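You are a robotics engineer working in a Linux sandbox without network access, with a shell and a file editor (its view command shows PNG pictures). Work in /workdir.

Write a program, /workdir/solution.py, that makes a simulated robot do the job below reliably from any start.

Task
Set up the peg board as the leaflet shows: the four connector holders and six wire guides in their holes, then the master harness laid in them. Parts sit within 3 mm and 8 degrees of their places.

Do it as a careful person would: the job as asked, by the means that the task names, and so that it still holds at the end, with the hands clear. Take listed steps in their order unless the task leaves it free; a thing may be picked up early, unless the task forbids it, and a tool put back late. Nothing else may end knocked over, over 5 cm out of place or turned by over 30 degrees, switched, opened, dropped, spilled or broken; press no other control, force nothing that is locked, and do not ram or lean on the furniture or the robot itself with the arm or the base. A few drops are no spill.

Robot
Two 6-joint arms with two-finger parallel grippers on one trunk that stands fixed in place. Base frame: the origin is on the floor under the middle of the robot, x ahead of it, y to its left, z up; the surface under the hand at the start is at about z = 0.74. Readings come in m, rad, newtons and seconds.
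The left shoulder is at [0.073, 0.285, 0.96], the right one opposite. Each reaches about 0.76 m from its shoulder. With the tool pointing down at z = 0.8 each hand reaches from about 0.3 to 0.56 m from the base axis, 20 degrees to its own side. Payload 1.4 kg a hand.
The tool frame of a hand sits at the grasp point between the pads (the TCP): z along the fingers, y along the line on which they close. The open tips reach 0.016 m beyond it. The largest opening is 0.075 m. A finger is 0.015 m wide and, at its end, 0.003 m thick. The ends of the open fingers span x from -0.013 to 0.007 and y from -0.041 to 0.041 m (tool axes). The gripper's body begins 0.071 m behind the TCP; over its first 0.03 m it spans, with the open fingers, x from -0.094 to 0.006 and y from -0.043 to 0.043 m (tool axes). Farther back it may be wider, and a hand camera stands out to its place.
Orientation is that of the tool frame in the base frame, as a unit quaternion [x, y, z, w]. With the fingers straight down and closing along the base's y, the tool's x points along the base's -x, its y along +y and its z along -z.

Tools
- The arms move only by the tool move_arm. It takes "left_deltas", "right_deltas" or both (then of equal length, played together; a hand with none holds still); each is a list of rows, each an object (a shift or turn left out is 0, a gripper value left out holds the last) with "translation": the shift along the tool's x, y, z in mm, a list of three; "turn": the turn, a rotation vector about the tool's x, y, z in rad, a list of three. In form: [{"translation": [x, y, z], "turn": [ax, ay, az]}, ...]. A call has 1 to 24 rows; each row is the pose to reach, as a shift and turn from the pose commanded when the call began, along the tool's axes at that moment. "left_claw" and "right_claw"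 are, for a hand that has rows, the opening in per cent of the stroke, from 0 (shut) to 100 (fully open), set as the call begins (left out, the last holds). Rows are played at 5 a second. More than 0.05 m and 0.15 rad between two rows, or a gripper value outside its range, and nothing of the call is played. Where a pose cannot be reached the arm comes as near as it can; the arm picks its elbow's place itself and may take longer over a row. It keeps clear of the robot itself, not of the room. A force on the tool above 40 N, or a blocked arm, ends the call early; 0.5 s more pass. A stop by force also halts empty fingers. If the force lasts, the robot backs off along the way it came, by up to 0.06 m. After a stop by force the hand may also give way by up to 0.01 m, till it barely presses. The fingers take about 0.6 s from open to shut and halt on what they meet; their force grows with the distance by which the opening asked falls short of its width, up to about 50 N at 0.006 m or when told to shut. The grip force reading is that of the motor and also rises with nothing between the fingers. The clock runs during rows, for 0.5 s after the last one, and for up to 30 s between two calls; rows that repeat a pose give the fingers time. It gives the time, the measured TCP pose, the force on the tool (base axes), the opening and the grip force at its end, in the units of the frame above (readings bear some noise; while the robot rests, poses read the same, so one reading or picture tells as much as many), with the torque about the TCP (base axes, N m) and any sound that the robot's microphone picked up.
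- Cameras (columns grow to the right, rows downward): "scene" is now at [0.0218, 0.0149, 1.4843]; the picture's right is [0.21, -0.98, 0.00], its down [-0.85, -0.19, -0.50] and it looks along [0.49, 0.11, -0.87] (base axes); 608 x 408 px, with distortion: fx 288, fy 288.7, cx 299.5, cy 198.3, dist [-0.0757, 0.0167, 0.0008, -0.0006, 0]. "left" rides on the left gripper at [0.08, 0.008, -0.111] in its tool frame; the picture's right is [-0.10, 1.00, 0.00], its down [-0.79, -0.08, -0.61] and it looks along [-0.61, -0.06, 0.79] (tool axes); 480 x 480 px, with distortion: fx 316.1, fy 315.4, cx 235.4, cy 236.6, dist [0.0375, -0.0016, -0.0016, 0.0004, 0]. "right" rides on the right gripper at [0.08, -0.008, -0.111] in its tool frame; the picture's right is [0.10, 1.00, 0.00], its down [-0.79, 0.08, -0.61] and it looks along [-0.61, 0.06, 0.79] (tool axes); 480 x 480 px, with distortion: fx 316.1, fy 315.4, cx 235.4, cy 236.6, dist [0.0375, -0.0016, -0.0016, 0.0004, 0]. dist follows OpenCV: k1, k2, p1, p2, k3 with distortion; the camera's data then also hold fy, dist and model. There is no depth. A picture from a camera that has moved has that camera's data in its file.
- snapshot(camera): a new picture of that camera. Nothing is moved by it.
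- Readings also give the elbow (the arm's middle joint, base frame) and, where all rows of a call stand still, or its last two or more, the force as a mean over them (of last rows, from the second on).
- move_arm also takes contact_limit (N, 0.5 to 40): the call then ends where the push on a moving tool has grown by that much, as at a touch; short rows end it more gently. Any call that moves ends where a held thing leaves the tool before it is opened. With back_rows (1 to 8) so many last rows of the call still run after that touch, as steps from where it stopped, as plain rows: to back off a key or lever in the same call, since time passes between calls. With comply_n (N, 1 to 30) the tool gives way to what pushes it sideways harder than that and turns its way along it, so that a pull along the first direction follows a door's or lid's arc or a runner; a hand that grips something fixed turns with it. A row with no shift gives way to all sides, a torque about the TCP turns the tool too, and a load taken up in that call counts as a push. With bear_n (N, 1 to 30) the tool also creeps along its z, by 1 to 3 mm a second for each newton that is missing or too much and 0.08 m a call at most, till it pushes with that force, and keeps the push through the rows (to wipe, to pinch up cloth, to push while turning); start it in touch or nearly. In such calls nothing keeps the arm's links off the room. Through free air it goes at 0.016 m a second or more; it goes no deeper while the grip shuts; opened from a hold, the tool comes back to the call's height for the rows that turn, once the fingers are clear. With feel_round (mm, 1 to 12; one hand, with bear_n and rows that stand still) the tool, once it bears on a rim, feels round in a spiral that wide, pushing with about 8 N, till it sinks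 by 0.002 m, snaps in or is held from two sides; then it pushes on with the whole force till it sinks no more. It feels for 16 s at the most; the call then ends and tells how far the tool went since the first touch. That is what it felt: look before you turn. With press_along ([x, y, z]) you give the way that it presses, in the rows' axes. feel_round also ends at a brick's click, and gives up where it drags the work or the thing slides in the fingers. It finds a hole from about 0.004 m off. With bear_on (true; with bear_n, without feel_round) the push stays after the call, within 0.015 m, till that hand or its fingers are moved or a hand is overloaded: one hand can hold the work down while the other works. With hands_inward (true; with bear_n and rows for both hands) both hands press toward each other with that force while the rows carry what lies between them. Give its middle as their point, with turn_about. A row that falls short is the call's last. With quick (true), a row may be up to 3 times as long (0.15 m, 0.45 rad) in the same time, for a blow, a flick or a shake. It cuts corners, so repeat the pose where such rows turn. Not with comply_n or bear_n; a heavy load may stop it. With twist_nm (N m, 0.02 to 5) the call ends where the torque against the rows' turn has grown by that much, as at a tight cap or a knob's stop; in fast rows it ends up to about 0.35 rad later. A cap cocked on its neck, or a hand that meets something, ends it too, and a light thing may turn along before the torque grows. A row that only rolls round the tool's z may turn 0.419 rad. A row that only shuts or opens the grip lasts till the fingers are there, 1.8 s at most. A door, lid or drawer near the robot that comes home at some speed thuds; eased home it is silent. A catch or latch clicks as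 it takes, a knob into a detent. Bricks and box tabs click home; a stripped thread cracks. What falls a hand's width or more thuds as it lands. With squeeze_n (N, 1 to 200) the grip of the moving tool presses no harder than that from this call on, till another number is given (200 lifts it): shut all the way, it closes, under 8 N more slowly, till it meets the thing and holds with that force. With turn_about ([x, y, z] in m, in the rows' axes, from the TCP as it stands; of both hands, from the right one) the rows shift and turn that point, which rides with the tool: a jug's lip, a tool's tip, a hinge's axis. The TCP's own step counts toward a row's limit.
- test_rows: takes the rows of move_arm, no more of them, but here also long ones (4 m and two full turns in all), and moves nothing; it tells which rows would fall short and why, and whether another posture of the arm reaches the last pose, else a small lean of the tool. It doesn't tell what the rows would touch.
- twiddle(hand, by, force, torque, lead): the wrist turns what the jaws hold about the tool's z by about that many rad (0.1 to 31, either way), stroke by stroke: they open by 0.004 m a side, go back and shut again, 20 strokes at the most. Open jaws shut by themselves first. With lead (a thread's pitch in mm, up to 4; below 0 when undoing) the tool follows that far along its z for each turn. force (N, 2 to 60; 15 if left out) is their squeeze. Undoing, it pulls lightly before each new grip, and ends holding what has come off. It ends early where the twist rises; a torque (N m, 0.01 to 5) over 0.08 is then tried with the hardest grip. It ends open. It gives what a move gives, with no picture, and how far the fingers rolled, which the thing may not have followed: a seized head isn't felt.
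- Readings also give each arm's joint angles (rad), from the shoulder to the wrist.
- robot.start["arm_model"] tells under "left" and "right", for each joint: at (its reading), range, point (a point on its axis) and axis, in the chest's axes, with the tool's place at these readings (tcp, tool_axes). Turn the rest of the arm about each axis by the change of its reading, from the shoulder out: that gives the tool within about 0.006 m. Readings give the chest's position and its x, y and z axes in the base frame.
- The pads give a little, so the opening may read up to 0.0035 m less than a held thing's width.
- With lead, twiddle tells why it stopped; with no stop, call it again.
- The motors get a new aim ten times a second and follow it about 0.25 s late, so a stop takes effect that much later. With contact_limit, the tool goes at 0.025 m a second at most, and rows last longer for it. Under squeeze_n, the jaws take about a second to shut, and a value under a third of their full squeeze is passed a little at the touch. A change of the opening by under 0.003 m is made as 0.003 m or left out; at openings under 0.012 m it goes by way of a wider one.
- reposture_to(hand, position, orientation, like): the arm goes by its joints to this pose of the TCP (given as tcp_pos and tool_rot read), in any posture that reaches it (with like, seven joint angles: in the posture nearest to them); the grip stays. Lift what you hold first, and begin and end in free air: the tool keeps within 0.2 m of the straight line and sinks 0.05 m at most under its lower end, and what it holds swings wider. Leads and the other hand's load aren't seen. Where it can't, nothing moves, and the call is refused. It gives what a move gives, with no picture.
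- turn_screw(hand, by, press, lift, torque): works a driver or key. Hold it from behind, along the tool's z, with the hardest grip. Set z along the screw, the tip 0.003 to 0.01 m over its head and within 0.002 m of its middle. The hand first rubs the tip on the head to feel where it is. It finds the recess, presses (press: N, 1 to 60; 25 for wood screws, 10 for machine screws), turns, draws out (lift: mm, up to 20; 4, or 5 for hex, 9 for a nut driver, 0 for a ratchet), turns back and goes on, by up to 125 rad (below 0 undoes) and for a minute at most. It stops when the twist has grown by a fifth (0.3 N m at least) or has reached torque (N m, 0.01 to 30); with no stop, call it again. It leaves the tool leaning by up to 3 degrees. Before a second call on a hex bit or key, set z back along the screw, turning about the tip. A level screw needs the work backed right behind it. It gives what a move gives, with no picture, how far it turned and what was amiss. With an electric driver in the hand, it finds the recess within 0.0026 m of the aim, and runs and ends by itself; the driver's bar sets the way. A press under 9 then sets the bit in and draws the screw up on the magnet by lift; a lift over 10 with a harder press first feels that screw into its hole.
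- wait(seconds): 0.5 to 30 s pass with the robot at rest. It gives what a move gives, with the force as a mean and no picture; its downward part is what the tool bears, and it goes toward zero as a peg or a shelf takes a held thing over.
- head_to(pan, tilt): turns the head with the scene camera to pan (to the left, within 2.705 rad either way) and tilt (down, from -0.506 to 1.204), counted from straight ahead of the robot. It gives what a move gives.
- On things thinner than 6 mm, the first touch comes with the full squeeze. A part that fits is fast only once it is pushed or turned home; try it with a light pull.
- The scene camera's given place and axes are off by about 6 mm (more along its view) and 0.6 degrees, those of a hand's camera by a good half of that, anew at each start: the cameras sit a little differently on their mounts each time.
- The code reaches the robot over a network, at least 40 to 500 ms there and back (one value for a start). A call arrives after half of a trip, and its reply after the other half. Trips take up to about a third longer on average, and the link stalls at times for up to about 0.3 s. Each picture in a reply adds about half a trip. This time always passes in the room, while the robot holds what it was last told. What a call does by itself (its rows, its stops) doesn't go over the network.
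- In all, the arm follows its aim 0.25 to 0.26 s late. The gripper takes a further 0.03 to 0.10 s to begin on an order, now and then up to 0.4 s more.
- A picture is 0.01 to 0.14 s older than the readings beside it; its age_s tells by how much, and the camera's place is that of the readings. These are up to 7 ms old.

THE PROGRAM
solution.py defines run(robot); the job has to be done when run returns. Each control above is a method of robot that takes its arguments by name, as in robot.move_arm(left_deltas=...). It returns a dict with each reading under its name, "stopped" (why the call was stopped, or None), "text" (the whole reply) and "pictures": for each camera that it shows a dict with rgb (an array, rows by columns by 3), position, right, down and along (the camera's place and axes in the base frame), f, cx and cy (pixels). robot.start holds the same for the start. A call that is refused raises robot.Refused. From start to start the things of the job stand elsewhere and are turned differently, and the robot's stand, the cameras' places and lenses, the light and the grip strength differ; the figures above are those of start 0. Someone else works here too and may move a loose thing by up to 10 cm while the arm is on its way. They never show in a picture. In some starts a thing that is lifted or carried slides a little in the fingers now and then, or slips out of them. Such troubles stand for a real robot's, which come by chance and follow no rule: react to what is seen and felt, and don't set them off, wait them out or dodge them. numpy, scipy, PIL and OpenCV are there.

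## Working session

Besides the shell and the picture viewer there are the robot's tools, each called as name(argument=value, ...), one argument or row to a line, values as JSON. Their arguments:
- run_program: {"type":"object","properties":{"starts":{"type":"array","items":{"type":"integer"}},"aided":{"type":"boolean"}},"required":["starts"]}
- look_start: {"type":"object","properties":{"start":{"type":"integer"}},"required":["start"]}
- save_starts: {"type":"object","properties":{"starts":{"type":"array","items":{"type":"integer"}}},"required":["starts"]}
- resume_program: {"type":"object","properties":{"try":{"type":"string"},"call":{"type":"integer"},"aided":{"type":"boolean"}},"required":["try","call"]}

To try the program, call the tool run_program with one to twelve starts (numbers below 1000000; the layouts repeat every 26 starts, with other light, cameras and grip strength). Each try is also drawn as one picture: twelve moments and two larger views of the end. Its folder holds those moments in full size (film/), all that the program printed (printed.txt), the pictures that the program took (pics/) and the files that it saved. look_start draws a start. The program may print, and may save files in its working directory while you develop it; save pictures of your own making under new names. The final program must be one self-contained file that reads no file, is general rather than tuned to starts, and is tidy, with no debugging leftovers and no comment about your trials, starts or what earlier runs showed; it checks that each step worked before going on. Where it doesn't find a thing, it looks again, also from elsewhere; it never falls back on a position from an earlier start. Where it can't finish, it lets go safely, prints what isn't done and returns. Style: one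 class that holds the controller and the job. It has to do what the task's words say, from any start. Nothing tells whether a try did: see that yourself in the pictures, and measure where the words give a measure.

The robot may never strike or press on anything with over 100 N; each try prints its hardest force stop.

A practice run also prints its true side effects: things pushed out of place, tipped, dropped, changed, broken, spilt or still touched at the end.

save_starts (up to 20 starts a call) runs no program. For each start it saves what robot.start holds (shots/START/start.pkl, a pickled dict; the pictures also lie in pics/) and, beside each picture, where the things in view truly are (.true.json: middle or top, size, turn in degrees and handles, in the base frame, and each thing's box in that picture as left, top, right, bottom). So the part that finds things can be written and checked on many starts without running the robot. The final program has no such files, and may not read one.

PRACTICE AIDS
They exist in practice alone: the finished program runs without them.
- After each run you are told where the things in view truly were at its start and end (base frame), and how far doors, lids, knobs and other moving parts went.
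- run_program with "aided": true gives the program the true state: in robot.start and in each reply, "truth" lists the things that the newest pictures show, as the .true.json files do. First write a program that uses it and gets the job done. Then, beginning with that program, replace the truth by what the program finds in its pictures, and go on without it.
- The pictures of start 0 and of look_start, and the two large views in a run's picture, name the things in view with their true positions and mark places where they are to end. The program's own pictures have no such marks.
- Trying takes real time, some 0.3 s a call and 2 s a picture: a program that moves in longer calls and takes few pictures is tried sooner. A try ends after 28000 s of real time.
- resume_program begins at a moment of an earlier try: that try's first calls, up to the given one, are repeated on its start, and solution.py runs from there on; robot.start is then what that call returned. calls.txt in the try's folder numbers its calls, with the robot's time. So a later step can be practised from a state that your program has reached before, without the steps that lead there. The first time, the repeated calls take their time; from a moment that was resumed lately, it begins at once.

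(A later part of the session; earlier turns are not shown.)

```bash
cd /workdir/dev; cat src/30_class.py src/31_arm.py src/32_board.py
```

```text
class Trouble(Exception):
    """A step did not work; the job looks again and plans anew."""


class PegBoardJob:
    """The controller of both arms and the job that they do."""

    def __init__(self, robot):
        self.robot = robot
        self.state = robot.start
        self.command = {hand: None for hand in HANDS}
        self.opening = {hand: FULL_OPENING for hand in HANDS}
        self.drive = {hand: np.zeros(6) for hand in HANDS}
        self.bias = {hand: LEAD_BIAS for hand in HANDS}
        self.errors = {hand: CALIBRATION_MEAN.copy() for hand in HANDS}
        self.fixes = {hand: [] for hand in HANDS}
        self.mount = {hand: camera_mount(hand) for hand in HANDS}
        self.fingertips = {}
        self.calibrated = set()
        self.least_room = 0.0008
        self.whites = {camera: [] for camera in (*HANDS, "scene")}
        self.random = np.random.default_rng(0)
        self.board = self.stand = self.leaflet = self.held = None
        self.parts = [{"kind": "guide" if colour == "orange" else "holder", "colour": colour, "pose": None, "seat": None}
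                      for colour, _, _ in LAYOUT]
        self.harness = {"kind": "harness", "colour": "master", "pose": None, "seat": None}

    # ---------------------------------------------------------------- the arms

    def call(self, control, **arguments):
        reply = getattr(self.robot, control)(**arguments)
        if "clock" in reply:
            self.state = reply
        return reply

    def joints(self, hand):
        """The joint readings, refined by the finer reading of the TCP."""
        q = np.delete(np.array(self.state[hand + "_joint angles"], float), 2)
        jacobian = arm_jacobian(hand, q)[:3]
        miss = np.array(self.state[hand + "_tcp_pos"]) - arm_chain(hand, q)[0][:3, 3]
        return q + jacobian.T @ np.linalg.solve(jacobian @ jacobian.T + 0.01 * np.eye(3), miss)

    def width(self, hand):
        return float(self.state[hand + "_width"])

    def tool_at(self, hand, q, drive=0.0):
        return calibrated_tool(hand, q, drive, self.errors[hand])

    def tool(self, hand):
        """The true pose of the tool in the world frame."""
        return self.tool_at(hand, self.joints(hand), self.drive[hand])

    def joints_for(self, hand, tool, drive=0.0, rounds=3):
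        """The joint readings at which the tool truly has these poses."""
        q = arm_joints(hand, tool)
        for _ in range(rounds):
            near = np.clip(q, JOINT_LOW + [0, 0, 0.25, 0, 0, 0], JOINT_HIGH)
            q = arm_joints(hand, tool @ invert(self.tool_at(hand, near, drive)) @ arm_chain(hand, near)[0])
        return q

    def take_command(self, hand):
        """Makes the commanded pose known by ordering the pose that the arm has; needs free air."""
        q = np.clip(self.joints(hand), JOINT_LOW + 0.01, JOINT_HIGH - 0.01)
        self.command[hand] = tool = arm_chain(hand, q)[0]
        try:
            self.call("reposture_to", hand=hand, position=tool[:3, 3].tolist(), like=np.insert(q, 2, 0.0).tolist(),
                      orientation=Rotation.from_matrix(tool[:3, :3]).as_quat().tolist())
        except self.robot.Refused:
            pass

    def play(self, hand, aims, **options):
        """Commands these joint angles, one a row; tells whether the arm was stopped or fell short."""
        poses = list(arm_chain(hand, np.clip(aims, JOINT_LOW + 0.002, JOINT_HIGH - 0.002))[0])
        path, last = [], self.command[hand]
        for pose in poses:
            step = step_between(last, pose)
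            count = int(max(np.linalg.norm(step[:3]) / 0.14, np.linalg.norm(step[3:]) / 0.047)) + 1
            path += [last @ nudge(step * (i + 1) / count) for i in range(count)]
            last = pose
        options[hand + "_claw"] = float(np.clip(100 * self.opening[hand] / FULL_OPENING, 0, 100))
        while path:
            count = min(len(path), 20)
            steps = step_between(self.command[hand], np.array(path[:count]))
            rows = [{"translation": (1000 * s[3:]).tolist(), "turn": s[:3].tolist()} for s in steps]
            before = self.joints(hand)
            reply = self.call("move_arm", **{hand + "_deltas": rows}, **options)
            self.command[hand], path = path[count - 1], path[count:]
            self.drive[hand] = np.clip(self.drive[hand] + (self.joints(hand) - before) / 0.003, -1, 1)
            if reply["stopped"] or "out of reach" in reply["text"]:
                self.command[hand] = arm_chain(hand, self.joints(hand))[0]
                return True
        return False

    def follow(self, hand, postures, rest=1, learn=False, **options):
        """Moves through postures with the command leading each joint by what its friction takes."""
        at = self.joints(hand)
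        aim, way, aims = arm_joints(hand, self.command[hand]), np.zeros(6), []
        for posture in np.array(postures, float).reshape(-1, 6):
            moving = np.abs(posture - at) > JOINT_STEP
            way, at = np.where(moving, np.sign(posture - at), way), np.where(moving, posture, at)
            friction = FRICTION_LEAD + LOAD_LEAD * np.abs(joint_loads(*arm_chain(hand, posture)))
            aim = np.where(moving, posture + way * friction + self.bias[hand], aim)
            aims.append(aim)
        stopped = self.play(hand, np.array(aims + [aim] * rest), **options)
        if learn and not stopped:
            change = 0.5 * np.clip(at - self.joints(hand), -0.01, 0.01) * np.abs(way)
            self.bias[hand] = np.clip(self.bias[hand] + change, LEAD_BIAS - 0.015, LEAD_BIAS + 0.015)
        return stopped

    @staticmethod
    def joint_path(hand, corners, pace=1.0):
        """Postures, one a row, along straight lines in joint space; they ease in and out."""
        corners = np.array(corners, float)
        dense = np.vstack([np.linspace(a, b, 20, endpoint=False) for a, b in zip(corners, corners[1:])] + [corners[-1:]])
        poses = arm_chain(hand, dense)[0]
        steps = step_between(poses[:-1], poses[1:])
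        cost = np.maximum(np.linalg.norm(steps[:, :3], axis=1) / 0.125, np.linalg.norm(steps[:, 3:], axis=1) / 0.04)
        along = np.r_[0.0, np.cumsum(cost / pace + 1e-9)]
        count = int(along[-1]) + 3
        weights = np.minimum(1.0, np.minimum(0.5 * (np.arange(count) + 1), 0.33 * (count - np.arange(count))))
        marks = np.cumsum(weights) / weights.sum() * along[-1]
        return np.array([np.interp(marks, along, column) for column in dense.T]).T

    def airspace(self, but=None):
        """The obstacles for free travel: what is known, and a layer over the bench as high as any part."""
        return self.obstacles(but) + [block(LAYER, self.board)]

    def room(self, hand, postures, blocks):
        """The gap between the arm, with what it holds, and these blocks at each posture."""
        postures = np.asarray(postures)
        centres, radii = gripper_spheres(self.width(hand))
        if self.held:
            load = carry(self.held["in hand"], SHAPES[self.held["thing"]["kind"]]["edges"][::4, 0])
            centres, radii = np.vstack([centres, load]), np.r_[radii, np.full(len(load), 0.002)]
        return np.min([clearance(carry(self.tool_at(hand, postures), centres), radii, blocks),
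                       clearance(*arm_spheres(hand, postures), blocks), trunk_gap(hand, postures)], 0)

    def travel(self, hand, goal, pace=1.0):
        """Goes to a posture through free air; tells whether there was a way."""
        start, blocks = self.joints(hand), self.airspace(self.held and self.held["thing"])
        least = min(0.015, *self.room(hand, [start, goal], blocks)) - 0.003
        routes = [[start, goal]]
        for rise in (0.04, 0.08):
            routes.append([start, *self.joints_for(hand, shifted(self.tool_at(hand, np.array([start, goal])), rise * EZ), rounds=1), goal])
        for rise in (0.12, 0.25):
            routes.append([start, *(np.array([start, goal]) - [0, rise, 0, 0, 0, 0]), goal])
        for route in (routes[0], routes[1], routes[3]):
            half = len(route) // 2
            routes.append(route[:half] + [np.r_[q[0], PARKED[1:5], q[5]] for q in (start, goal)] + route[half:])
        for route in routes:
            if joint_room(np.array(route[1:])).min() > 0:
                path = self.joint_path(hand, route, pace)
                if self.room(hand, self.joint_path(hand, route, 0.4), blocks).min() >= least:
                    if self.follow(hand, path, rest=2):
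                        raise Trouble("the %s arm was stopped on its way" % hand)
                    return True
        return False

    def park(self, hand):
        if np.abs(self.joints(hand) - PARKED).max() > 0.1:
            self.opening[hand] = FULL_OPENING
            if not self.travel(hand, PARKED):
                raise Trouble("the %s arm has no free way" % hand)

    def glide(self, hand, goal, pace=0.008, learn=False):
        """Moves the tool along a straight line; gives the shift by which it misses the goal."""
        start = self.tool(hand)
        step = step_between(start, goal)
        count = int(max(np.linalg.norm(step[3:]) / pace, np.linalg.norm(step[:3]) / 0.05)) + 2
        postures = self.joints_for(hand, start @ nudge(np.linspace(0, 1, count + 1)[1:, None] * step), self.drive[hand])
        if joint_room(postures).min() < -0.02:
            raise Trouble("the %s arm cannot reach there" % hand)
        if self.follow(hand, postures, learn=learn):
            raise Trouble("the %s arm was stopped" % hand)
        return self.tool(hand)[:3, 3] - goal[:3, 3]

    def settle(self, hand, goal, tolerance, pace=0.008, tries=3):
        """Glides to a pose in free air and takes up what the joints' friction leaves over."""
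        for _ in range(tries):
            miss = self.glide(hand, goal, pace, learn=True)
            if np.linalg.norm(miss * [1, 1, 0.7]) < tolerance:
                break
        return miss

    def set_opening(self, hand, opening):
        self.opening[hand] = opening
        self.play(hand, [arm_joints(hand, self.command[hand])] * 4)

    def relax(self, hand):
        """Takes all push off the tool."""
        self.play(hand, [self.joints(hand) + self.bias[hand]] * 2)

    # ---------------------------------------------------------------- pictures and calibration

    def look(self, camera):
        """A new picture with the camera's pose in the world frame; the board's holes correct that pose."""
        view = dict(self.call("snapshot", camera=camera)["pictures"][camera])
        left, _, right = np.linalg.svd(np.array([view["right"], view["down"], view["along"]], float).T)
        view.update(camera=camera, pose=frame(view["position"], left @ right), fixed=False)
        view["holes"] = self.dark_spots(view)
        if camera in HANDS:
            q = arm_joints(camera, view["pose"] @ invert(camera_mount(camera)))
            view.update(q=q, drive=self.drive[camera].copy(), width=self.width(camera))
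            view["pose"] = self.tool_at(camera, q, view["drive"]) @ self.mount[camera]
        if self.board is not None:
            self.fix_on_board(view)
        if camera in HANDS:
            view["tool"] = view["pose"] @ invert(self.mount[camera])
        if view["fixed"] and view["found"].sum() >= 12:
            between = pixels_of(view, carry(self.board, HOLE_GRID[view["found"]] + [0.018, 0.018, 0.0]))
            self.whites[camera].append(np.median(sample(view["rgb"], between[None])[0], 0))
        view["maps"] = colour_maps(view["rgb"], np.median(self.whites[camera] or [np.full(3, 200.0)], 0))
        return view

    @staticmethod
    def dark_spots(view):
        """Centres of the small black spots on a light ground."""
        near = view["camera"] in HANDS
        grey = view["rgb"].max(2).astype(np.float32)
        size = 35 if near else 11
        ground = cv2.morphologyEx(cv2.GaussianBlur(grey, (0, 0), 1.0), cv2.MORPH_CLOSE, np.ones((size, size), np.uint8))
        ratio = grey / np.maximum(ground, 1.0)
        dark, soft = (0.24, 0.32) if near else (0.5, 0.7)
        count, labels, boxes, _ = cv2.connectedComponentsWithStats(((ratio < dark) & (ground > 45)).astype(np.uint8))
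        spots = []
        for label in range(1, count):
            x, y, w, h, area = boxes[label]
            if not (8 if near else 2) <= area <= 900 or min(x, y, grey.shape[1] - x - w, grey.shape[0] - y - h) < 3:
                continue
            window = np.s_[max(y - 5, 0):y + h + 5, max(x - 5, 0):x + w + 5]
            spot = (labels[window] == label).astype(np.uint8)
            grown = [cv2.dilate(spot, np.ones((n, n), np.uint8)) > 0 for n in (3, 5, 9)]
            if (ratio[window][grown[2] & ~grown[1]] > 0.68).mean() < 0.62:
                continue
            weight = np.clip((soft - ratio[window]) / (soft - 0.12), 0, 1) * grown[0]
            rows, columns = np.indices(spot.shape)
            spots.append([(weight * columns).sum() / weight.sum() + window[1].start,
                          (weight * rows).sum() / weight.sum() + window[0].start])
        return np.array(spots).reshape(-1, 2)

    @staticmethod
    def fit_camera(view, pose, points, spread, gates):
        """Refines a camera pose on dark spots at known points; gives it with the matches and their information."""
        tree, start, fit = cKDTree(view["holes"]), pose, None
        for gate in gates:
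            local = carry(invert(pose), points)
            distance, nearest = tree.query(project(view, local))
            found = (distance < gate) & (local[:, 2] > 0.05)
            if found.sum() < 3:
                return None
            for _ in range(3):
                trials = pose @ nudge(np.vstack([np.zeros(6), 1e-5 * np.eye(6)]))
                pixels = project(view, carry(invert(trials), points[found])).reshape(7, -1)
                miss = view["holes"][nearest[found]].ravel() - pixels[0]
                slope = (pixels[1:] - pixels[0]) / 1e-5
                weighted = slope / (0.2 ** 2 * (1 + (miss / (0.3 * gate)) ** 2))
                information = weighted @ slope.T
                pull = step_between(pose, start) / spread ** 2
                pose = pose @ nudge(np.linalg.solve(information + np.diag(spread ** -2.0), weighted @ miss + pull))
            fit = {"pose": pose, "found": found, "information": information}
        return fit

    def fix_on_board(self, view):
        """Corrects a view's pose by the board's holes, and lets the arm's calibration learn from it."""
        if len(view["holes"]) < 4:
            return
        camera, points = view["camera"], carry(self.board, HOLE_GRID)
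        known = camera in HANDS and len(self.fixes[camera]) >= 4
        if known:
            fit = self.fit_camera(view, view["pose"], points, np.r_[[0.012] * 3, [0.004] * 3], (10, 4, 1.5, 1.0))
        else:
            span = np.radians(np.arange(-8, 8.1, 1.0) if camera in HANDS else np.arange(-2, 2.1, 0.5))
            trials = view["pose"] @ frame(rotation=turn(list(itertools.product(span, span, span[::2]))))
            distance = cKDTree(view["holes"]).query(project(view, carry(invert(trials), points)))[0]
            order = np.argsort(-np.exp(-distance ** 2 / (50 if camera in HANDS else 8)).sum(1))[:60:4]
            spread = np.r_[[0.1] * 3, [0.03] * 3] if camera in HANDS else np.r_[[0.02] * 3, [0.012] * 3]
            gates = (10, 5, 2.5, 1.2) if camera in HANDS else (5, 2.5, 1.5)
            fits = [f for f in (self.fit_camera(view, trials[i], points, spread, gates) for i in order) if f]
            fits = [f for f in fits if np.linalg.norm(f["pose"][:3, 3] - view["pose"][:3, 3]) < 0.038]
            fit = max(fits, key=lambda f: f["found"].sum(), default=None)
        if fit is None or fit["found"].sum() < (5 if known else 12):
            return
        view.update(pose=fit["pose"], fixed=True, found=fit["found"])
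        if camera in HANDS:
            noise = np.linalg.inv(fit["information"] + np.eye(6)) + np.diag(np.r_[[0.0015] * 3, [0.0004] * 3] ** 2)
            self.fixes[camera].append((view["q"], view["drive"], fit["pose"], np.linalg.cholesky(np.linalg.inv(noise)).T))
            self.calibrate(camera)

    def calibrate(self, hand):
        """Fits the arm's errors to all the camera poses that the board has given, and to its fingertips."""
        q, drive, poses, weights = (np.array(column) for column in zip(*self.fixes[hand][:10], *self.fixes[hand][10:][-60:]))
        errors, count = self.errors[hand], len(CALIBRATION_MEAN)
        for _ in range(4 if len(q) < 6 else 1):
            trials = errors + np.vstack([np.zeros(count), 1e-6 * np.eye(count)])
            mounts = calibrated_mount(hand, trials)
            steps = step_between(poses, calibrated_tool(hand, q, drive, trials[:, None]) @ mounts[:, None])
            miss = (weights @ steps[..., None]).reshape(count + 1, -1)
            trust = np.repeat(1 / (1 + (miss[0].reshape(-1, 6) ** 2).mean(1) / 9), 6) ** (len(q) >= 6)
            if hand in self.fingertips:
                lens, pixels = self.fingertips[hand]
                off = (project(lens, carry(invert(mounts), OPEN_FINGERTIPS)) - pixels).reshape(-1, 4) / 0.4
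                miss, trust = np.hstack([miss, off]), np.r_[trust, np.ones(4)]
            slope = (miss[1:] - miss[0]) / 1e-6
            pull = (errors - CALIBRATION_MEAN) / CALIBRATION_SPREAD ** 2
            normal = slope * trust @ slope.T + np.diag(CALIBRATION_SPREAD ** -2.0)
            errors = errors - np.linalg.solve(normal, slope * trust @ miss[0] + pull)
        self.errors[hand], self.mount[hand] = errors, calibrated_mount(hand, errors)

    def find_fingertips(self, hand, views):
        """Finds the open fingers' tips, which stand still in these views while the board behind them moves."""
        grey = np.percentile([view["rgb"].mean(2) for view in views], 80, axis=0)
        expected, tips = project(views[0], carry(invert(self.mount[hand]), OPEN_FINGERTIPS)), []
        for x, y in np.round(expected).astype(int) - 24:
            window = grey[y:y + 54, x:x + 48]
            light, dark = np.median(window[:10]), np.percentile(window[-16:], 15)
            share = np.clip((light - window) / max(light - dark, 1.0), 0, 1)
            labels = cv2.connectedComponents((share > 0.55).astype(np.uint8))[1]
            finger = labels == np.bincount(labels[-1], minlength=2)[1:].argmax() + 1
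            share *= cv2.dilate(finger.astype(np.uint8), np.ones((3, 3), np.uint8))
            widths = share.sum(1)
            top = int(np.argmax(widths > 2.5))
            if top > 0:
                tips.append([x + np.average(np.arange(48), weights=share[top:top + 2].sum(0)),
                             y + top - (widths[top] - 2.5) / (widths[top] - widths[top - 1])])
        if len(tips) == 2 and np.abs(tips - expected).max() < 14 and np.ptp(tips - expected, axis=0).max() < 7:
            self.fingertips[hand] = views[0], np.array(tips)
            self.calibrate(hand)

    @staticmethod
    def match_lattice(points, lattice, pitch, tolerance):
        """The level pose of a lattice of holes that explains most of these points, and how many."""
        if len(points) < 4:
            return None, 0
        tree, best = cKDTree(points[:, :2]), (None, 0)
        for i, j in sorted(tree.query_pairs(1.08 * pitch)):
            edge = points[j] - points[i]
            if np.linalg.norm(edge) < 0.92 * pitch:
                continue
            for quarter in (0, 1):
                rotation = about(2, (np.arctan2(edge[1], edge[0]) + quarter * np.pi / 2 + np.pi / 2) % np.pi - np.pi / 2)
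                poses = frame(points[i] - lattice @ rotation.T, rotation)
                distance = tree.query(carry(poses, lattice)[..., :2])[0]
                score = np.exp(-(distance / (2 * tolerance)) ** 2).sum(1)
                if score.max() > best[1]:
                    best = poses[score.argmax()], score.max()
        pose, found = best[0], np.zeros(1, bool)
        for gate in (3, 2, 1) if pose is not None else ():
            distance, nearest = tree.query(carry(pose, lattice)[:, :2])
            found = distance < gate * tolerance
            if found.sum() < 3:
                return None, 0
            pose = level_fit(lattice[found], points[nearest[found]])
        return pose, int(found.sum())

    def find_board(self):
        """Finds the board in the scene camera's picture; that fixes the world frame."""
        for pan, tilt in ((-0.15, 1.05), (0.2, 1.15), (-0.5, 0.95)):
            self.call("head_to", pan=pan, tilt=tilt)
            self.call("wait", seconds=0.5)
            view = self.look("scene")
            if len(view["holes"]) >= 20:
                pose, count = self.match_lattice(points_at_height(view, view["holes"], BOARD_Z), HOLE_GRID, PITCH, 0.007)
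                if count >= 27:
                    self.board = pose
                    return
        raise Trouble("the peg board was not found")

    def use(self, hand):
        """Gets the other arm out of the way, and calibrates this one on the board if that is still to do."""
        self.park(HANDS[hand == HANDS[0]])
        if hand in self.calibrated:
            return
        targets = carry(self.board, box((-0.03,), (-0.1, 0.0, 0.1), (0.0,)))
        azimuth, elevation, distance, roll = box(np.radians(np.arange(-150, 151, 30)), np.radians([32, 50, 68, 82]),
                                                 (0.22, 0.29, 0.36), (-0.45, 0.0, 0.45)).T
        postures, tools = self.vantages(hand, self.viewpoint(hand, targets[:, None], distance, azimuth, elevation, roll=roll), 0.019)
        counts = np.array([self.would_see(hand, tool, carry(self.board, HOLE_GRID), []).sum() for tool in tools])
        postures, counts = postures[counts >= 16], counts[counts >= 16]
        chosen = list(postures[np.argsort(np.abs(postures - np.median(postures, 0)).sum(1) - 0.1 * counts)[:1]])
        while 0 < len(chosen) < 9:
            chosen.append(postures[np.linalg.norm((postures[:, None] - chosen) * JOINT_WEIGHT, axis=2).min(1).argmax()])
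        views = self.tour(hand, chosen[:1]) + self.tour(hand, chosen[1:])
        if sum(view["fixed"] for view in views) < 4:
            raise Trouble("the %s hand's camera did not find the board" % hand)
        self.calibrated.add(hand)
        self.find_fingertips(hand, views)

    def viewpoint(self, hand, target, distance, azimuth, elevation, aim=(0.0, -0.3), roll=0.0):
        """Tool poses whose camera sees the target from these directions, at the picture's place aim."""
        azimuth, elevation, roll = np.broadcast_arrays(azimuth, elevation, roll)
        along = np.stack([np.cos(azimuth) * np.cos(elevation), np.sin(azimuth) * np.cos(elevation), -np.sin(elevation)], -1)
        right = np.stack([-np.sin(azimuth), np.cos(azimuth), 0 * azimuth], -1)
        sight = np.stack([right, np.cross(along, right), along], -1) @ about(2, roll + 0.1 * SIDE[hand])
        rotation = sight @ about(0, np.arctan(aim[1])) @ about(1, -np.arctan(aim[0]))
        return frame(target - np.asarray(distance)[..., None] * along, rotation) @ invert(self.mount[hand])

    def vantages(self, hand, tools, gap=0.008):
        """Those of these tool poses that the arm can take in free air, with their postures."""
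        tools = tools.reshape(-1, 4, 4)
        postures = self.joints_for(hand, tools, rounds=1)
        keep = np.flatnonzero(joint_room(postures) > 0.1)
        keep = keep[self.room(hand, postures[keep], self.airspace()) > gap]
        return postures[keep], tools[keep]

    def would_see(self, hand, tool, points, screens):
        """Which points the hand's camera would see from this pose of the tool."""
        view = dict(self.robot.start["pictures"][hand], pose=tool @ self.mount[hand], tool=tool, width=self.width(hand))
        return in_sight(view, points, screens, 15)

    def tour(self, hand, postures):
        """Takes a picture at each of these postures, the nearest first."""
        postures, views = list(postures), []
        while postures:
            posture = postures.pop(np.abs((np.array(postures) - self.joints(hand)) * JOINT_WEIGHT).max(1).argmin())
            if self.travel(hand, posture):
                views.append(self.look(hand))
        return views
```

```bash
cd /workdir/dev; cat src/33_scene.py src/34_plan.py
```

```text
    # ---------------------------------------------------------------- where things are

    def fixtures(self):
        """The blocks of the bench, the leaflet and the stand."""
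        blocks = [block(corners, self.board) for corners in FURNITURE]
        return blocks + [block(corners, pose) for corners, pose in ((LEAFLET, self.leaflet), (STAND, self.stand)) if pose is not None]

    def obstacles(self, but=None):
        things = [thing for thing in self.parts + [self.harness] if thing is not but and thing["pose"] is not None]
        return self.fixtures() + [b for thing in things for b in blocks_of(thing["kind"], thing["pose"])]

    def screens(self, near, but=None):
        """The convex pieces that may hide something at this place."""
        planes = [block_planes(*block(FURNITURE[1], self.board))]
        planes += [block_planes(*block(corners, pose)) for corners, pose in ((LEAFLET, self.leaflet), (STAND, self.stand)) if pose is not None]
        for part in self.parts:
            if part is not but and part["pose"] is not None and np.linalg.norm(part["pose"][:3, 3] - near) < 0.11:
                planes += planes_of(SHAPES[part["kind"]], part["pose"])
        return planes

    def find_stand(self, view):
        """Finds the wooden stand as a rectangle of its colour."""
        cell = 0.004
        xs, ys = np.arange(-0.2, 0.5, cell), np.arange(-0.64, 0.64, cell)
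        top = box(xs, ys, (-0.001,))
        wood = match(view, "wood", pixels_of(view, carry(self.board, top))).reshape(len(xs), -1).astype(np.float32)
        span, best = np.arange(-46, 47) * cell, (0.3, None)
        for yaw in np.radians(np.arange(0, 180, 1.5)):
            outside = (np.abs(box(span, span, (0.0,)) @ about(2, yaw))[:, :2] - STAND[-1, :2]).max(1).reshape(len(span), -1)
            kernel = np.clip(-outside / cell, -1, 1) * (np.abs(outside) < 0.016)
            score = cv2.filter2D(wood, -1, kernel / np.abs(kernel).sum(), borderType=cv2.BORDER_CONSTANT)
            if score.max() > best[0]:
                best = score.max(), self.board @ frame(top[score.argmax()] * [1, 1, 0], about(2, yaw))
        self.stand = best[1]

    def refine_stand(self, views):
        """Sets the stand's pose right by its holes as the hand cameras see them."""
        seen = [points_at_height(view, view["holes"], BOARD_Z - 0.001) for view in views if len(view["holes"])]
        for gate in (0.014, 0.006, 0.004) if seen and self.stand is not None else ():
            points = np.vstack(seen)
            distance, nearest = cKDTree(carry(self.stand, STAND_HOLES)).query(points)
            if len(set(nearest[distance < gate])) >= 4:
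                self.stand = level_fit(STAND_HOLES[nearest[distance < gate]], points[distance < gate])

    def find_leaflet(self, view):
        """Finds the leaflet by the border between its paper and the bench."""
        half = LEAFLET[-1, 1] - 0.008
        rim = [((y, 0.0), (0.0, 1.0)) for y in np.linspace(-0.19, 0.19, 14)]
        rim += [((side * half, z), (-side, 0.0)) for side in (1, -1) for z in np.linspace(0.02, 0.11, 5)]
        inner, outer = (np.array([[0.0, *(np.array(at) + depth * np.array(way))] for at, way in rim]) for depth in (0.006, -0.008))
        best, score = np.array([0.3, 0.0, 0.0]), 0.0
        for span, counts in (((0.19, 0.4, 0.6), (49, 41, 25)), ((0.012, 0.024, 0.06), (9, 17, 13))):
            trials = best + box(*(np.linspace(-s, s, n) for s, n in zip(span, counts)))
            poses = self.board @ frame(trials * [1, 1, 0], about(2, trials[:, 2])) @ LEAFLET_LEAN
            scores = sum(sign * match(view, "paper", pixels_of(view, carry(poses, points))).mean(1) for sign, points in ((1, inner), (-1, outer)))
            best, score = trials[scores > scores.max() - 0.02].mean(0) if counts[0] < 10 else trials[scores.argmax()], scores.max()
        self.leaflet = self.board @ frame(best * [1, 1, 0], about(2, best[2])) @ LEAFLET_LEAN if score > 0.9 else None

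    def mark_known(self, view):
        """Marks in a view, for each colour, where the parts and connectors that are already found lie."""
        for colour in COLOURS:
            canvas = np.zeros(view["rgb"].shape[:2], np.uint8)
            for part in self.parts:
                if part["pose"] is not None and part["colour"] == colour:
                    paint(canvas, view, pieces_of(SHAPES[part["kind"]], part["pose"]), 255)
            if self.harness["pose"] is not None and colour in CONNECTORS:
                paint(canvas, view, pieces_of(CONNECTORS[colour], self.harness["pose"]), 255)
            view["maps"]["known " + colour] = canvas

    def spots(self, view, colour, height=BENCH_Z + 0.025, known=COLOURS):
        """Places on the bench where a view shows a patch of this colour that nothing explains, the largest first."""
        near = view["camera"] in HANDS
        grow, blur = (9, 13) if near else (5, 3)
        mask = view["maps"][colour] > 128
        for name in known:
            mask &= cv2.dilate(view["maps"]["known " + name], np.ones((grow, grow), np.uint8)) == 0
        mask = cv2.morphologyEx(mask.astype(np.uint8), cv2.MORPH_OPEN, np.ones((4, 4) if near else (2, 2), np.uint8))
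        density = cv2.GaussianBlur(mask.astype(np.float32), (0, 0), blur)
        rows, columns = np.nonzero((density > 0.17) & (density >= cv2.dilate(density, np.ones((2 * blur + 1,) * 2, np.uint8))))
        if not len(rows):
            return []
        order = np.argsort(-density[rows, columns])
        points = points_at_height(view, np.c_[columns, rows][order], height)
        local = carry(invert(self.board), points)
        tall = [block_planes(*b) for b in self.fixtures() if b[0][2, 3] + b[1][2] > BOARD_Z + 0.03]
        keep = (local[:, 0] > -0.205) & (local[:, 0] < 0.48) & (np.abs(local[:, 1]) < 0.62) & ~crosses(tall, points, view["pose"][:3, 3])
        return list(points[keep & (np.linalg.norm(points - view["pose"][:3, 3], axis=1) < (0.45 if near else 2))])

    def find_harness(self, view):
        """Finds the harness, on the bench or on the board, by the pattern of its coloured connectors."""
        best = 2.2, None
        middles = {colour: shape["middle"] for colour, shape in CONNECTORS.items()}
        line = np.vstack([np.linspace(piece[:12].mean(0), piece[12:].mean(0), 10) for piece in CABLES["pieces"]])
        for height in (BENCH_Z, BOARD_Z + BODY):
            spots = {colour: self.spots(view, colour, height + 0.01, ()) for colour in CONNECTORS}
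            for first, second in itertools.combinations(CONNECTORS, 2):
                for pair in itertools.product(spots[first], spots[second]):
                    pose = level_fit(np.array([middles[first], middles[second]]), np.array(pair))
                    gaps = {c: np.linalg.norm(np.array(spots[c]) - carry(pose, [middles[c]]), axis=1) for c in CONNECTORS if spots[c]}
                    found = [c for c in gaps if gaps[c].min() < 0.018]
                    if len(found) >= 2:
                        pose = level_fit(np.array([middles[c] for c in found]), np.array([spots[c][gaps[c].argmin()] for c in found]))
                        pose[2, 3] = height
                        cable = match(view, "black", pixels_of(view, carry(pose, line))).mean()
                        score = sum(np.exp(-(gaps[c].min() / 0.02) ** 2) for c in found) + cable
                        best = max(best, (score, pose), key=lambda entry: entry[0])
        self.harness["pose"] = best[1]

    def survey(self, spots, wanted=3.0, hands=HANDS):
        """Takes pictures of these places from several directions with the hand cameras."""
        spots, views = np.array(spots), []
        probes = (spots[:, None] + box((-0.02, 0.02), (-0.02, 0.02), (0.0,))).reshape(-1, 3)
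        azimuth, elevation, distance = box(np.radians(np.arange(0, 360, 30) + self.random.uniform(0, 30)), np.radians([32, 52, 74]), (0.19, 0.26)).T
        need, had = np.full(len(spots), wanted), np.zeros((1, len(spots), 3))
        screens = self.screens(np.zeros(3))
        for hand in hands:
            if need.max() < 0.7:
                break
            self.use(hand)
            postures, tools = self.vantages(hand, self.viewpoint(hand, spots[:, None], distance, azimuth, elevation))
            seen = np.reshape([self.would_see(hand, tool, probes, screens) for tool in tools], (-1, len(spots), 4)).all(2)
            sight = (tools @ self.mount[hand])[:, None, :3, 3] - spots
            worth, chosen = seen * np.clip((0.36 - np.linalg.norm(sight, axis=2)) / 0.12, 0, 1), []
            while len(postures):
                closest = np.arccos(np.clip((unit(sight)[:, None] * had).sum(3).max(1), -1, 1))
                gains = np.minimum(worth * np.minimum(closest / 0.7, 1), need)
                best = gains.sum(1).argmax()
                if gains[best].sum() < 0.4:
                    break
                need, had = need - gains[best], np.vstack([had, [unit(sight[best]) * (gains[best, :, None] > 0.3)]])
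                chosen.append(postures[best])
            views += self.tour(hand, chosen)
        return views

    def identify(self, part, spot, views):
        """The pose of this part near a spot as these views show it, with a score; None if it is not there."""
        kind, colour, shape = part["kind"], part["colour"], SHAPES[part["kind"]]
        screens, attitudes = self.screens(spot), ATTITUDES[kind]
        probes = spot + box((-0.012, 0.012), (-0.012, 0.012), (0.005,))
        views = sorted((view for view in views if in_sight(view, probes, screens[:3], 12).sum() >= 3),
                       key=lambda view: np.linalg.norm(view["pose"][:3, 3] - spot))
        views = [view for view in views[:6] if np.linalg.norm(view["pose"][:3, 3] - spot) < 0.4]
        if len(views) < 2:
            return None
        poses, scores = match_silhouettes(kind, colour, np.vstack([attitudes[:24:2], attitudes[24::7]]), spot, 11, views, screens[:3])
        if scores.max() < 25 * len(views):
            return None
        centre = carry(poses[scores.argmax()], [shape["middle"]])[0]
        poses, scores = match_silhouettes(kind, colour, attitudes, centre, 3, views, screens[:3])
        screens, axes, fits = self.screens(centre), frame(centre), []
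        spread = np.r_[[0.4] * 3, [0.01] * 3]
        while len(fits) < 5 and scores.max() > 0:
            start = poses[scores.argmax()]
            scores[poses[:, :3, 2] @ start[:3, 2] > 0.9] = -1.0
            fits.append(fit_outline([(shape, colour)], start, views, screens, axes, spread, (7, 5, 3, 2)))
        start = max(fits, key=lambda fit: fit[1])[0] @ frame(shape["middle"])
        fits = [fit_outline([(shape, colour)], start @ frame(rotation=about(2, quarter * np.pi / 2)) @ frame(-shape["middle"]),
                            views, screens, axes, spread, (5, 3, 2, 2)) for quarter in range(4 if kind == "holder" else 2)]
        rated = [(share + crease_contrast(shape, pose, turned, screens), share, pose) for pose, share, turned in fits]
        rated.sort(key=lambda entry: -entry[0])
        return {"pose": rated[0][2], "share": rated[0][1], "lead": rated[0][0] - rated[1][0], "views": views}

    # ---------------------------------------------------------------- planning

    def seat_pose(self, seat):
        _, hole, quarter = LAYOUT[seat]
        return self.board @ frame(HOLE_GRID[HOLE_NAMES.index(hole)], about(2, quarter * np.pi / 2))

    def goals(self, thing):
        """The poses in which a thing is where the leaflet wants it."""
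        if thing is self.harness:
            return [self.board @ HARNESS_SEAT]
        taken = [part["seat"] for part in self.parts]
        return [self.seat_pose(seat) for seat, (colour, _, _) in enumerate(LAYOUT) if colour == thing["colour"] and seat not in taken]

    def spare_holes(self, thing):
        """Poses in holes that the leaflet leaves empty."""
        quarters = range({"guide": 2, "holder": 4, "harness": 0}[thing["kind"]])
        return [self.board @ frame(HOLE_GRID[HOLE_NAMES.index(hole)], about(2, quarter * np.pi / 2))
                for hole in ("G5", "E5", "D1", "B1", "A5") for quarter in quarters]

    def resting_places(self, thing):
        """Poses in which a thing can be laid down to be taken anew: parts on the board, the harness on the bench."""
        kind, poses = thing["kind"], []
        if kind == "harness":
            places, yaws = box((0.0, 0.06), (0.31, 0.36, 0.42), (BENCH,)), 12
        else:
            places, yaws = np.array([[0.075, -0.075, 0.0], [-0.025, -0.125, 0.0], [-0.075, 0.075, 0.0]]), 8
        for place, (tilt, side), yaw in itertools.product(places, RESTS[kind], range(yaws)):
            rotation = about(2, 2 * np.pi * yaw / yaws) @ about(1, np.radians(tilt)) @ about(2, -side * np.pi / 2)
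            anchor = rotation @ (PEG_TIP[0] if 0 < tilt < 90 else SHAPES[kind]["middle"])
            poses.append(self.board @ frame(place - [*anchor[:2], lowest(kind, frame(rotation=rotation))], rotation))
        return poses

    def vacant(self, thing, poses, blocks, gap=0.002):
        """Those of these poses at which the thing has room beside the other things and above it."""
        points = SHAPES[thing["kind"]]["edges"][::3, 0]
        points = carry(np.reshape(poses, (-1, 4, 4)), points)
        points[..., 2] = np.maximum(points[..., 2], points[..., 2].min(1, keepdims=True) + (0.004 if thing is self.harness else PEG_LENGTH + 0.008))
        gaps = np.minimum(clearance(points, 0.0, blocks), clearance(points + 0.02 * EZ, 0.0, blocks))
        return [pose for pose, room in zip(poses, gaps) if room > gap]

    def grasp_costs(self, hand, kind, pose, grasps, blocks, wanted=True):
        """What it costs to take, or let go of, a thing at this pose with each grasp, and the gap to open by."""
        tools, count = pose @ grasps["pose"], len(grasps["pose"])
        costs, gaps = np.full(count, np.inf), np.zeros(count)
        keep = np.flatnonzero(wanted & (tools[:, 2, 2] < -0.4) & (np.abs(tools[:, 2, 1]) < 0.6))
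        keep = keep[joint_room(arm_joints(hand, tools[keep])) > -0.1]
        blocks = [b for b in blocks if clearance(pose[None, :3, 3], 0.0, [b], 1.0) < 0.45]
        near = blocks + blocks_of(kind, pose)

        def finger_room(gap, rise):
            centres, radii = gripper_spheres(grasps["width"][keep] + 2 * gap)
            return clearance(carry(shifted(tools[keep], rise * way_out(tools[keep])), centres), radii, near, 0.005)

        keep = keep[finger_room(FINGER_GAPS[-1], 0.0) > self.least_room] if len(keep) else keep
        if len(keep):
            low, high = (self.joints_for(hand, shifted(tools[keep], rise * EZ), rounds=1) for rise in (0.0, FREE_HEIGHT - lowest(kind, pose)))
            room = np.minimum(joint_room(low), joint_room(high) + 0.02)
            free = np.min([trunk_gap(hand, low), trunk_gap(hand, high), clearance(*arm_spheres(hand, low), blocks)], 0) > 0.007
            keep, room = keep[free & (room > 0.05)], room[free & (room > 0.05)]
        if len(keep):
            rooms = np.array([np.min([finger_room(gap, rise) for rise in (0.0, 0.008, 0.02, 0.04)], 0) for gap in FINGER_GAPS])
            tight = np.where(rooms > self.least_room, ((0.005 - rooms) / 0.0035) ** 2, np.inf) + [[0.0], [0.35]]
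            lean = np.arccos(-tools[keep, 2, 2].clip(-1, 1))
            costs[keep] = grasps["cost"][keep] + tight.min(0) + np.maximum(1.2 - room / 0.2, 0) ** 2 + 0.6 * lean ** 2
            gaps[keep] = np.array(FINGER_GAPS)[tight.argmin(0)]
        return costs, gaps

    def holds(self, thing, stops, blocks, wanted):
        """For each hand and grasp, the least cost of it at any of these stops, and the stop's number."""
        kind, result = thing["kind"], {}
        for hand in HANDS:
            costs = [cost + self.grasp_costs(hand, kind, pose, GRASPS[kind], blocks, wanted[hand])[0] for cost, pose in stops]
            costs = np.array(costs + [np.full(len(GRASPS[kind]["pose"]), np.inf)])
            result[hand] = costs.min(0), costs.argmin(0)
        return result

    def plan(self, thing, goals, most):
        """The cost and the first move, as hand, grasp and target, of the cheapest way to a goal in so many moves at most."""
        blocks, anything = self.obstacles(thing), dict.fromkeys(HANDS, True)
        goals = self.vacant(thing, goals, blocks, -0.001 if thing is self.harness else 0.001) if goals else []
        hold, firsts, best = self.holds(thing, [(0.0, thing["pose"])], blocks, anything), None, (np.inf, None)
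        held = {hand: np.isfinite(hold[hand][0]) for hand in HANDS}
        finish = self.holds(thing, [(0.0, goal) for goal in goals], blocks, anything if most > 1 else held)
        ending = {hand: np.isfinite(finish[hand][0]) for hand in HANDS}
        places = self.vacant(thing, self.spare_holes(thing) + self.resting_places(thing), blocks, 0.0035) if most > 1 else []
        for moves in range(1, most + 1):
            for hand in HANDS:
                total = hold[hand][0] + finish[hand][0]
                grasp = total.argmin()
                if total[grasp] < best[0]:
                    best = total[grasp], firsts[hold[hand][1][grasp]] if firsts else (hand, grasp, goals[finish[hand][1][grasp]])
            if moves == most or best[0] < 3.5 * moves or not any(grasps.any() for grasps in ending.values()):
                break
            if moves > 1:
                hold = self.holds(thing, stops[:25], blocks, anything)
            held, reached = {hand: hold[hand][0] < hold[hand][0].min() + 3 for hand in HANDS}, []
            for pose in places:
                release = self.holds(thing, [(2.0, pose)], blocks, held)
                cost, hand, grasp = min((total.min(), hand, total.argmin()) for hand in HANDS for total in [hold[hand][0] + release[hand][0]])
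                if np.isfinite(cost):
                    reached.append((cost, pose, firsts[hold[hand][1][grasp]] if firsts else (hand, grasp, pose)))
            if not reached:
                break
            reached.sort(key=lambda entry: entry[0])
            stops, firsts = [entry[:2] for entry in reached], [entry[2] for entry in reached]
            hold = self.holds(thing, stops, blocks, ending)
        return best
```

```bash
cd /workdir/dev; cat spy.py exp5.py exp6.py dv.py
```

```text
import pickle, time, os
np.set_printoptions(precision=4, suppress=True, linewidth=200)
class Spy(PegBoardJob):
    def __init__(s, robot):
        super().__init__(robot); s.f=open('log.txt','w'); s.nv=0; s.nc=0; os.makedirs('v',exist_ok=True); s.moves=open('moves.pkl','wb')
    def log(s,*a): print('[%d %.0f %.0f]'%(s.nc,s.state['clock'],time.process_time()),*a,file=s.f,flush=True)
    def call(s,control,**kw):
        s.nc+=1
        r=super().call(control,**kw)
        if r.get('truth'): s.truth=r['truth']
        if r.get('stopped') or 'reach' in r['text']: s.log('STOP',control,r.get('stopped'),[l for l in r['text'].split('\n') if 'reach' in l])
        return r
    def play(s,hand,aims,**o):
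        q0=s.joints(hand); c0=arm_joints(hand,s.command[hand]); r=super().play(hand,aims,**o)
        pickle.dump(dict(hand=hand,call=s.nc,q0=q0,c0=c0,aims=np.array(aims),q=s.joints(hand),stop=r,force=s.state[hand+'_contact_force'],held=bool(s.held)),s.moves); s.moves.flush()
        return r
    def look(s,camera):
        err={h:s.errors[h].copy() for h in HANDS}
        v=super().look(camera); s.nv+=1; v['id']=s.nv
        d={k:x for k,x in v.items() if k not in('rgb','maps')}; d['truth']=getattr(s,'truth',None); d['board']=s.board; d['call']=s.nc; d['mount']=s.mount.get(camera)
        d['white']=np.median(s.whites[camera] or [np.full(3,200.)],0); d['stand']=s.stand; d['leaflet']=s.leaflet
        d['things']=[{k:x for k,x in p.items() if k in('kind','colour','pose','seat')} for p in s.parts+[s.harness]]; d['held']=s.held and s.held['in hand']
        pickle.dump(d,open('v/%04d.pkl'%s.nv,'wb')); os.link(sorted(f.path for f in os.scandir('pics') if f.name.endswith(camera+'.png'))[-1],'v/%04d.png'%s.nv) if 0 else cv2.imwrite('v/%04d.png'%s.nv,v['rgb'][:,:,::-1])
        msg=''
        if camera in HANDS and v['fixed']:
            pre=calibrated_tool(camera,v['q'],v['drive'],err[camera])@calibrated_mount(camera,err[camera])@invert(s.mount[camera]); e=step_between(pre,v['tool'])
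            msg='holes %d pred err mm %s deg %.2f'%(v['found'].sum(),np.round(pre[:3,:3]@e[3:]*1000,1),np.degrees(np.linalg.norm(e[:3])))
        s.log('view',s.nv,camera,v['fixed'],msg)
        return v
BACK=np.array([(-0.008,0.016),(-0.017,0.003),(-0.026,-0.009),(-0.040,-0.026),(-0.055,-0.038),(-0.072,-0.046),(-0.094,-0.051),(-0.094,-0.066),(0.008,-0.066),(0.007,0.016),(0.1,-0.115),(0.085,-0.1),(0.073,-0.103),(-0.075,-0.195),(-0.015,-0.195)])
HALF=np.array([6,22,10,10,10,9])*1e-3
def run(robot):
    s=Spy(robot); tr=robot.start['truth']
    for h in HANDS: s.lead[h]=np.array([HALF,-HALF])+[0,-0.004,0,0,0,0]
    def go(h,q,pace=1.0):
        s.follow(h,s.joint_path(h,[s.joints(h),q],pace),rest=2)
    for h in HANDS: s.take_command(h); go(h,PARKED)
    s.find_board(); s.log(s.board); s.look('scene'); tr=s.truth
    bc=s.board[:3,3]
    def low(T,w=.045): return carry(T,[[x,y,z] for x,z in BACK for y in(-w,w)])[...,2].min(-1)
    h='right'; vs=[]
    for az,el,d,dy,ro in [(0,65,.3,0,0),(60,60,.28,0,0),(-60,60,.28,0,0),(110,55,.25,-.05,0),(30,35,.25,-.1,0),(-30,75,.24,-.1,0.5),(0,30,.25,0.05,-.4),(90,75,.25,-.12,0.3),(75,35,.3,-.1,0),(-10,50,.22,-.1,0)]:
        T=s.viewpoint(h,bc+[-0.02,dy*SIDE[h],0],d,np.radians(az*SIDE[h]),np.radians(el),roll=ro)
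        q=s.joints_for(h,T)
        if joint_room(q)<0.1 or low(T)<0.82: continue
        go(h,q); vs.append(s.look(h))
    s.find_fingertips(h,vs); s.log('tips',h in s.fingertips)
    tb=np.array([round((bc[0]+0.02)/0.05)*0.05-0.02,round((bc[1]-0.025)/0.05)*0.05+0.025,0.761]); W=s.board@frame(-tb)
    def line(T,n,tag,learn=False,**o):
        T0=s.tool(h); e=step_between(T0,T); Ts=T0@nudge(np.linspace(0,1,n+1)[1:,None]*e)
        q=s.joints_for(h,Ts,s.drive[h]); q0=s.joints(h); st=s.follow(h,q,rest=1,**o); dq=q[-1]-s.joints(h)
        if learn: s.lead[h]=s.lead[h]+0.5*np.clip(dq,-.01,.01)*(np.abs(q[-1]-q0)>JOINT_STEP)
        e=step_between(T,s.tool(h)); s.log(tag,'err mm',np.round(T[:3,:3]@e[3:]*1000,1),'deg',np.round(np.degrees(T[:3,:3]@e[:3]),1),'dq',np.round(-dq*1000,1),'F',s.state[h+'_contact_force'],'w',s.width(h),s.state[h+'_grasp_force'],st)
        return np.linalg.norm((T[:3,:3]@e[3:])[:2])
    def near(name,p):
        t=min([t for t in s.truth if t['name']==name],key=lambda t:np.linalg.norm(carry(W,[t['centre']])[0]-p)); return t
    for name,hole,cz,wd in(('connector holder','F4',0.021,0.034),('wire guide','E3',0.028,0.028)):
        c=[t for t in tr if t['name']==name and t['tilt']==0]; best=None
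        for t in c:
            p=carry(W,[t['centre']])[0]; gap=sorted(np.linalg.norm(np.array(u['centre'])-t['centre']) for u in tr)[1]
            for k in(0,180):
                R=W[:3,:3]@about(2,np.radians(t['yaw']+k))@DOWN; T=frame([p[0],p[1],0.739+0.014+0.022],R)
                sc=min(joint_room(s.joints_for(h,T)),joint_room(s.joints_for(h,shifted(T,[0,0,0.08]))),0.4)+min(gap,0.1)*4-(t['centre'][0]>tb[0]+0.16)*0.3-(t['centre'][0]<0.28)*0.5
                if best is None or sc>best[0]: best=(sc,t,T)
        _,t,T=best; s.log('pick',t,best[0])
        go(h,s.joints_for(h,shifted(s.tool(h),[0,0,max(0,0.89-s.tool(h)[2,3])])))
        s.opening[h]=wd+0.018; go(h,s.joints_for(h,shifted(T,[0,0,0.09]))); s.take_command(h); s.look(h)
        line(shifted(T,[0,0,0.05]),4,'pre',True); line(shifted(T,[0,0,0.04]),2,'pre',True); line(T,6,'at',True); s.look(h)
        s.opening[h]=0; s.play(h,[arm_joints(h,s.command[h])]*3); s.log('grip',s.width(h),s.state[h+'_grasp_force']); s.look(h); s.log(near(name,T[:3,3]))
        line(shifted(T,[0,0,0.09]),8,'lift'); s.look(h); s.log(near(name,s.tool(h)[:3,3]))
        P=carry(s.board,HOLE_GRID)[HOLE_NAMES.index(hole)]; H=frame(P+[0,0,0.022],s.board[:3,:3]@DOWN)
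        go(h,s.joints_for(h,shifted(H,[0,0,0.07]))); s.take_command(h); line(shifted(H,[0,0,0.03]),4,'hover',True); s.look(h)
        t=near(name,s.tool(h)[:3,3]); inhand=carry(W,[t['centre']])[0]-s.tool(h)[:3,3]+(cz<0.025)*0.002*np.cos(np.radians(t['yaw']))*EX; s.log(t,'inhand',inhand); inhand[1]=0
        H=frame(P+[0,0,cz-0.014]-inhand,H[:3,:3])
        tipw=s.tool(h)[:3,3]+inhand-[0,0,cz]; tip=carry(invert(s.tool(h)),[tipw])[0]
        def tipat(q): return carry(s.tool_at(h,q,s.drive[h]),[tip])[...,0,:]
        def landing(q,z):
            q=q.copy()
            for _ in range(3):
                p=tipat(np.array([q,q+[0,1e-4,0,0,0,0]])); q[1]+=(z-p[0,2])/(p[1,2]-p[0,2])*1e-4
            return q,tipat(q)
        for hole in(('F4','E4','E3','G3','C5','G1','F4') if cz<0.025 else ('E3','D3','F1','E2','C4','E3')):
            P=carry(s.board,HOLE_GRID)[HOLE_NAMES.index(hole)]; R=s.board[:3,:3]@DOWN; G=frame(P-R@tip-[0,0,0.014],R); s.log('TRIAL',hole)
            line(shifted(G,[0,0,0.04]),5,' over'); s.take_command(h); line(shifted(G,[0,0,0.026]),3,' over',True); s.look(h)
            for attempt in range(3):
                line(shifted(G,[0.0012,0.0005,0.019]),2,' al',True)
                for i in range(6):
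                    q=s.joints(h); ql,p=landing(q,0.7595); e=(P-p)[:2]; s.log('  miss',np.round(e*1000,2),'h',round(1000*(tipat(q)[2]-0.76),1))
                    if np.abs(e).max()<0.0005: break
                    J=np.array([(landing(q+1e-4*np.eye(6)[j],0.7595)[1]-p)[:2]/1e-4 for j in(3,4)]).T; d=np.linalg.solve(J,e); d*=np.abs(d)*np.linalg.norm(J,axis=0)>0.0004
                    qt=q.copy(); qt[3:5]+=d; s.follow(h,[qt],rest=1); dq=qt-s.joints(h); s.log('   step',np.round(d*1000,1),'res',np.round(-dq*1000,1)); s.lead[h]=s.lead[h]+0.5*np.clip(dq,-.01,.01)*(np.abs(qt-q)>JOINT_STEP)
                q=s.joints(h); ql,p=landing(q,0.7555); s.follow(h,np.linspace(q,ql,3)[1:],rest=1); p=tipat(s.joints(h)); s.log(' land',np.round((p-P)*1000,1),np.round((s.joints(h)-q)*1000,1))
                if p[2]<0.7588: break
                line(shifted(G,[0,0,0.026]),2,' up')
            line(shifted(G,[0,0,-0.004]),4,' push'); s.log(' depth',np.round((tipat(s.joints(h))-P)*1000,1))
            for k in(15,30,45):
                if tipat(s.joints(h))[2]<0.7475: break
                line(shifted(G,[0,0,-k/1000]),4,' push'); s.log(' depth',k,np.round((tipat(s.joints(h))-P)*1000,1),s.state[h+'_contact_force'])
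            s.look(h); s.log(' ',near(name,s.tool(h)[:3,3]))
            if hole==('F4' if cz<0.025 else 'E3') and getattr(s,'seen',0)==name: break
            s.seen=name
            line(shifted(s.tool(h),[0,0,0.008]),3,' up'); line(shifted(G,[0,0,0.04]),4,' up')
            if tipat(s.joints(h))[2]<0.765: line(shifted(G,[0,0,0.07]),4,' up2')
        line(s.tool(h),1,'relax'); s.opening[h]=wd+0.016; s.play(h,[arm_joints(h,s.command[h])]*3); s.look(h); s.log(near(name,P))
        line(shifted(G,[0,0,0.09]),8,'away'); s.look(h); s.log(near(name,P))
    go(h,PARKED)
def run(robot):
    s=Spy(robot)
    for h in HANDS: s.take_command(h); s.follow(h,s.joint_path(h,[s.joints(h),PARKED]),rest=2)
    s.find_board(); v=s.look('scene')
    s.find_stand(v); s.find_leaflet(v); s.find_harness(v); s.mark_known(v)
    spots=[p for c in COLOURS for p in s.spots(v,c)]; s.log('spots',len(spots),s.stand is not None,s.leaflet is not None,s.harness['pose'] is not None)
    s.use('right'); s.log('SURVEY')
    vs=s.survey(spots); s.log('DONE',len(vs))
    s.use('left'); s.log('HARNESS')
    vs=s.survey(carry(s.harness['pose'],[c['middle'] for c in CONNECTORS.values()]),1.5,('left',)); s.log('DONE',len(vs))
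    s.park('left')
import pickle, glob, numpy as np, cv2
from core import *
np.set_printoptions(precision=4, suppress=True, linewidth=170)
def view(run,i):
    v=pickle.load(open(f'/workdir/runs/{run}/v/{i:04d}.pkl','rb')); v['rgb']=cv2.imread(f'/workdir/runs/{run}/v/{i:04d}.png')[:,:,::-1].copy(); return v
def nviews(run): return len(glob.glob(f'/workdir/runs/{run}/v/*.pkl'))
def montage(ims,cols,path='/tmp/a.png',scale=1):
    ims=[cv2.resize(i,None,fx=scale,fy=scale,interpolation=cv2.INTER_CUBIC if scale>1 else cv2.INTER_AREA) if scale!=1 else i for i in ims]
    h=max(i.shape[0] for i in ims); w=max(i.shape[1] for i in ims)
    W=np.zeros((h*((len(ims)+cols-1)//cols),w*cols,3),np.uint8)
    for k,i in enumerate(ims):
        if i.ndim==2: i=np.dstack([i]*3)
        W[k//cols*h:k//cols*h+i.shape[0],k%cols*w:k%cols*w+i.shape[1]]=i
    cv2.imwrite(path,W[:,:,::-1])
def rect(v,T,o,eu,ev,ur,vr,res,grid=0.01,gamma=1.0,lab=2):
    """rectify onto the plane o+u*eu+v*ev (in frame T)"""
    us=np.arange(ur[0],ur[1],res); vs=np.arange(vr[0],vr[1],res)
    P=np.asarray(o)+us[None,:,None]*np.asarray(eu)+vs[:,None,None]*np.asarray(ev)
    px=pixels_of(v,carry(T,P.reshape(-1,3))).reshape(len(vs),len(us),2)
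    im=cv2.remap(v['rgb'],px.astype(np.float32),None,cv2.INTER_CUBIC)
    im=(255*(im/255.)**gamma).astype(np.uint8)
    if grid:
        ov=im.copy()
        for k in range(int(np.ceil(ur[0]/grid)),int(ur[1]/grid)+1):
            x=int(round((k*grid-ur[0])/res)); cv2.line(ov,(x,0),(x,len(vs)),(0,255,255) if k%5 else (255,0,255),1)
        for k in range(int(np.ceil(vr[0]/grid)),int(vr[1]/grid)+1):
            y=int(round((k*grid-vr[0])/res)); cv2.line(ov,(0,y),(len(us),y),(0,255,255) if k%5 else (255,0,255),1)
        im=cv2.addWeighted(im,0.7,ov,0.3,0)
        for k in range(int(np.ceil(ur[0]/grid)),int(ur[1]/grid)+1):
            if k%lab==0: cv2.putText(im,'%.0f'%(k*grid*1000),(int((k*grid-ur[0])/res)-8,12),0,0.36,(255,255,0),1)
        for k in range(int(np.ceil(vr[0]/grid)),int(vr[1]/grid)+1):
            if k%lab==0: cv2.putText(im,'%.0f'%(k*grid*1000),(0,int((k*grid-vr[0])/res)+4),0,0.36,(255,255,0),1)
    return im
def recal(run):
    V=[view(run,i) for i in range(1,nviews(run)+1)]
    class R: start={}
    j=PegBoardJob(R); j.board=V[-1]['board']
    for h in HANDS:
        vs=[v for v in V if v['camera']==h and v['fixed']]
        if not vs: continue
        for v in vs: j.fix_on_board(v)
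        j.find_fingertips(h,[v for v in vs if v['width']>0.074][:10])
        for _ in range(2): j.calibrate(h)
    for v in V:
        h=v['camera']
        if h in HANDS:
            if not v['fixed']: v['pose']=j.tool_at(h,v['q'],v['drive'])@j.mount[h]
            v['tool']=v['pose']@invert(j.mount[h])
    return j,[None]+V
```

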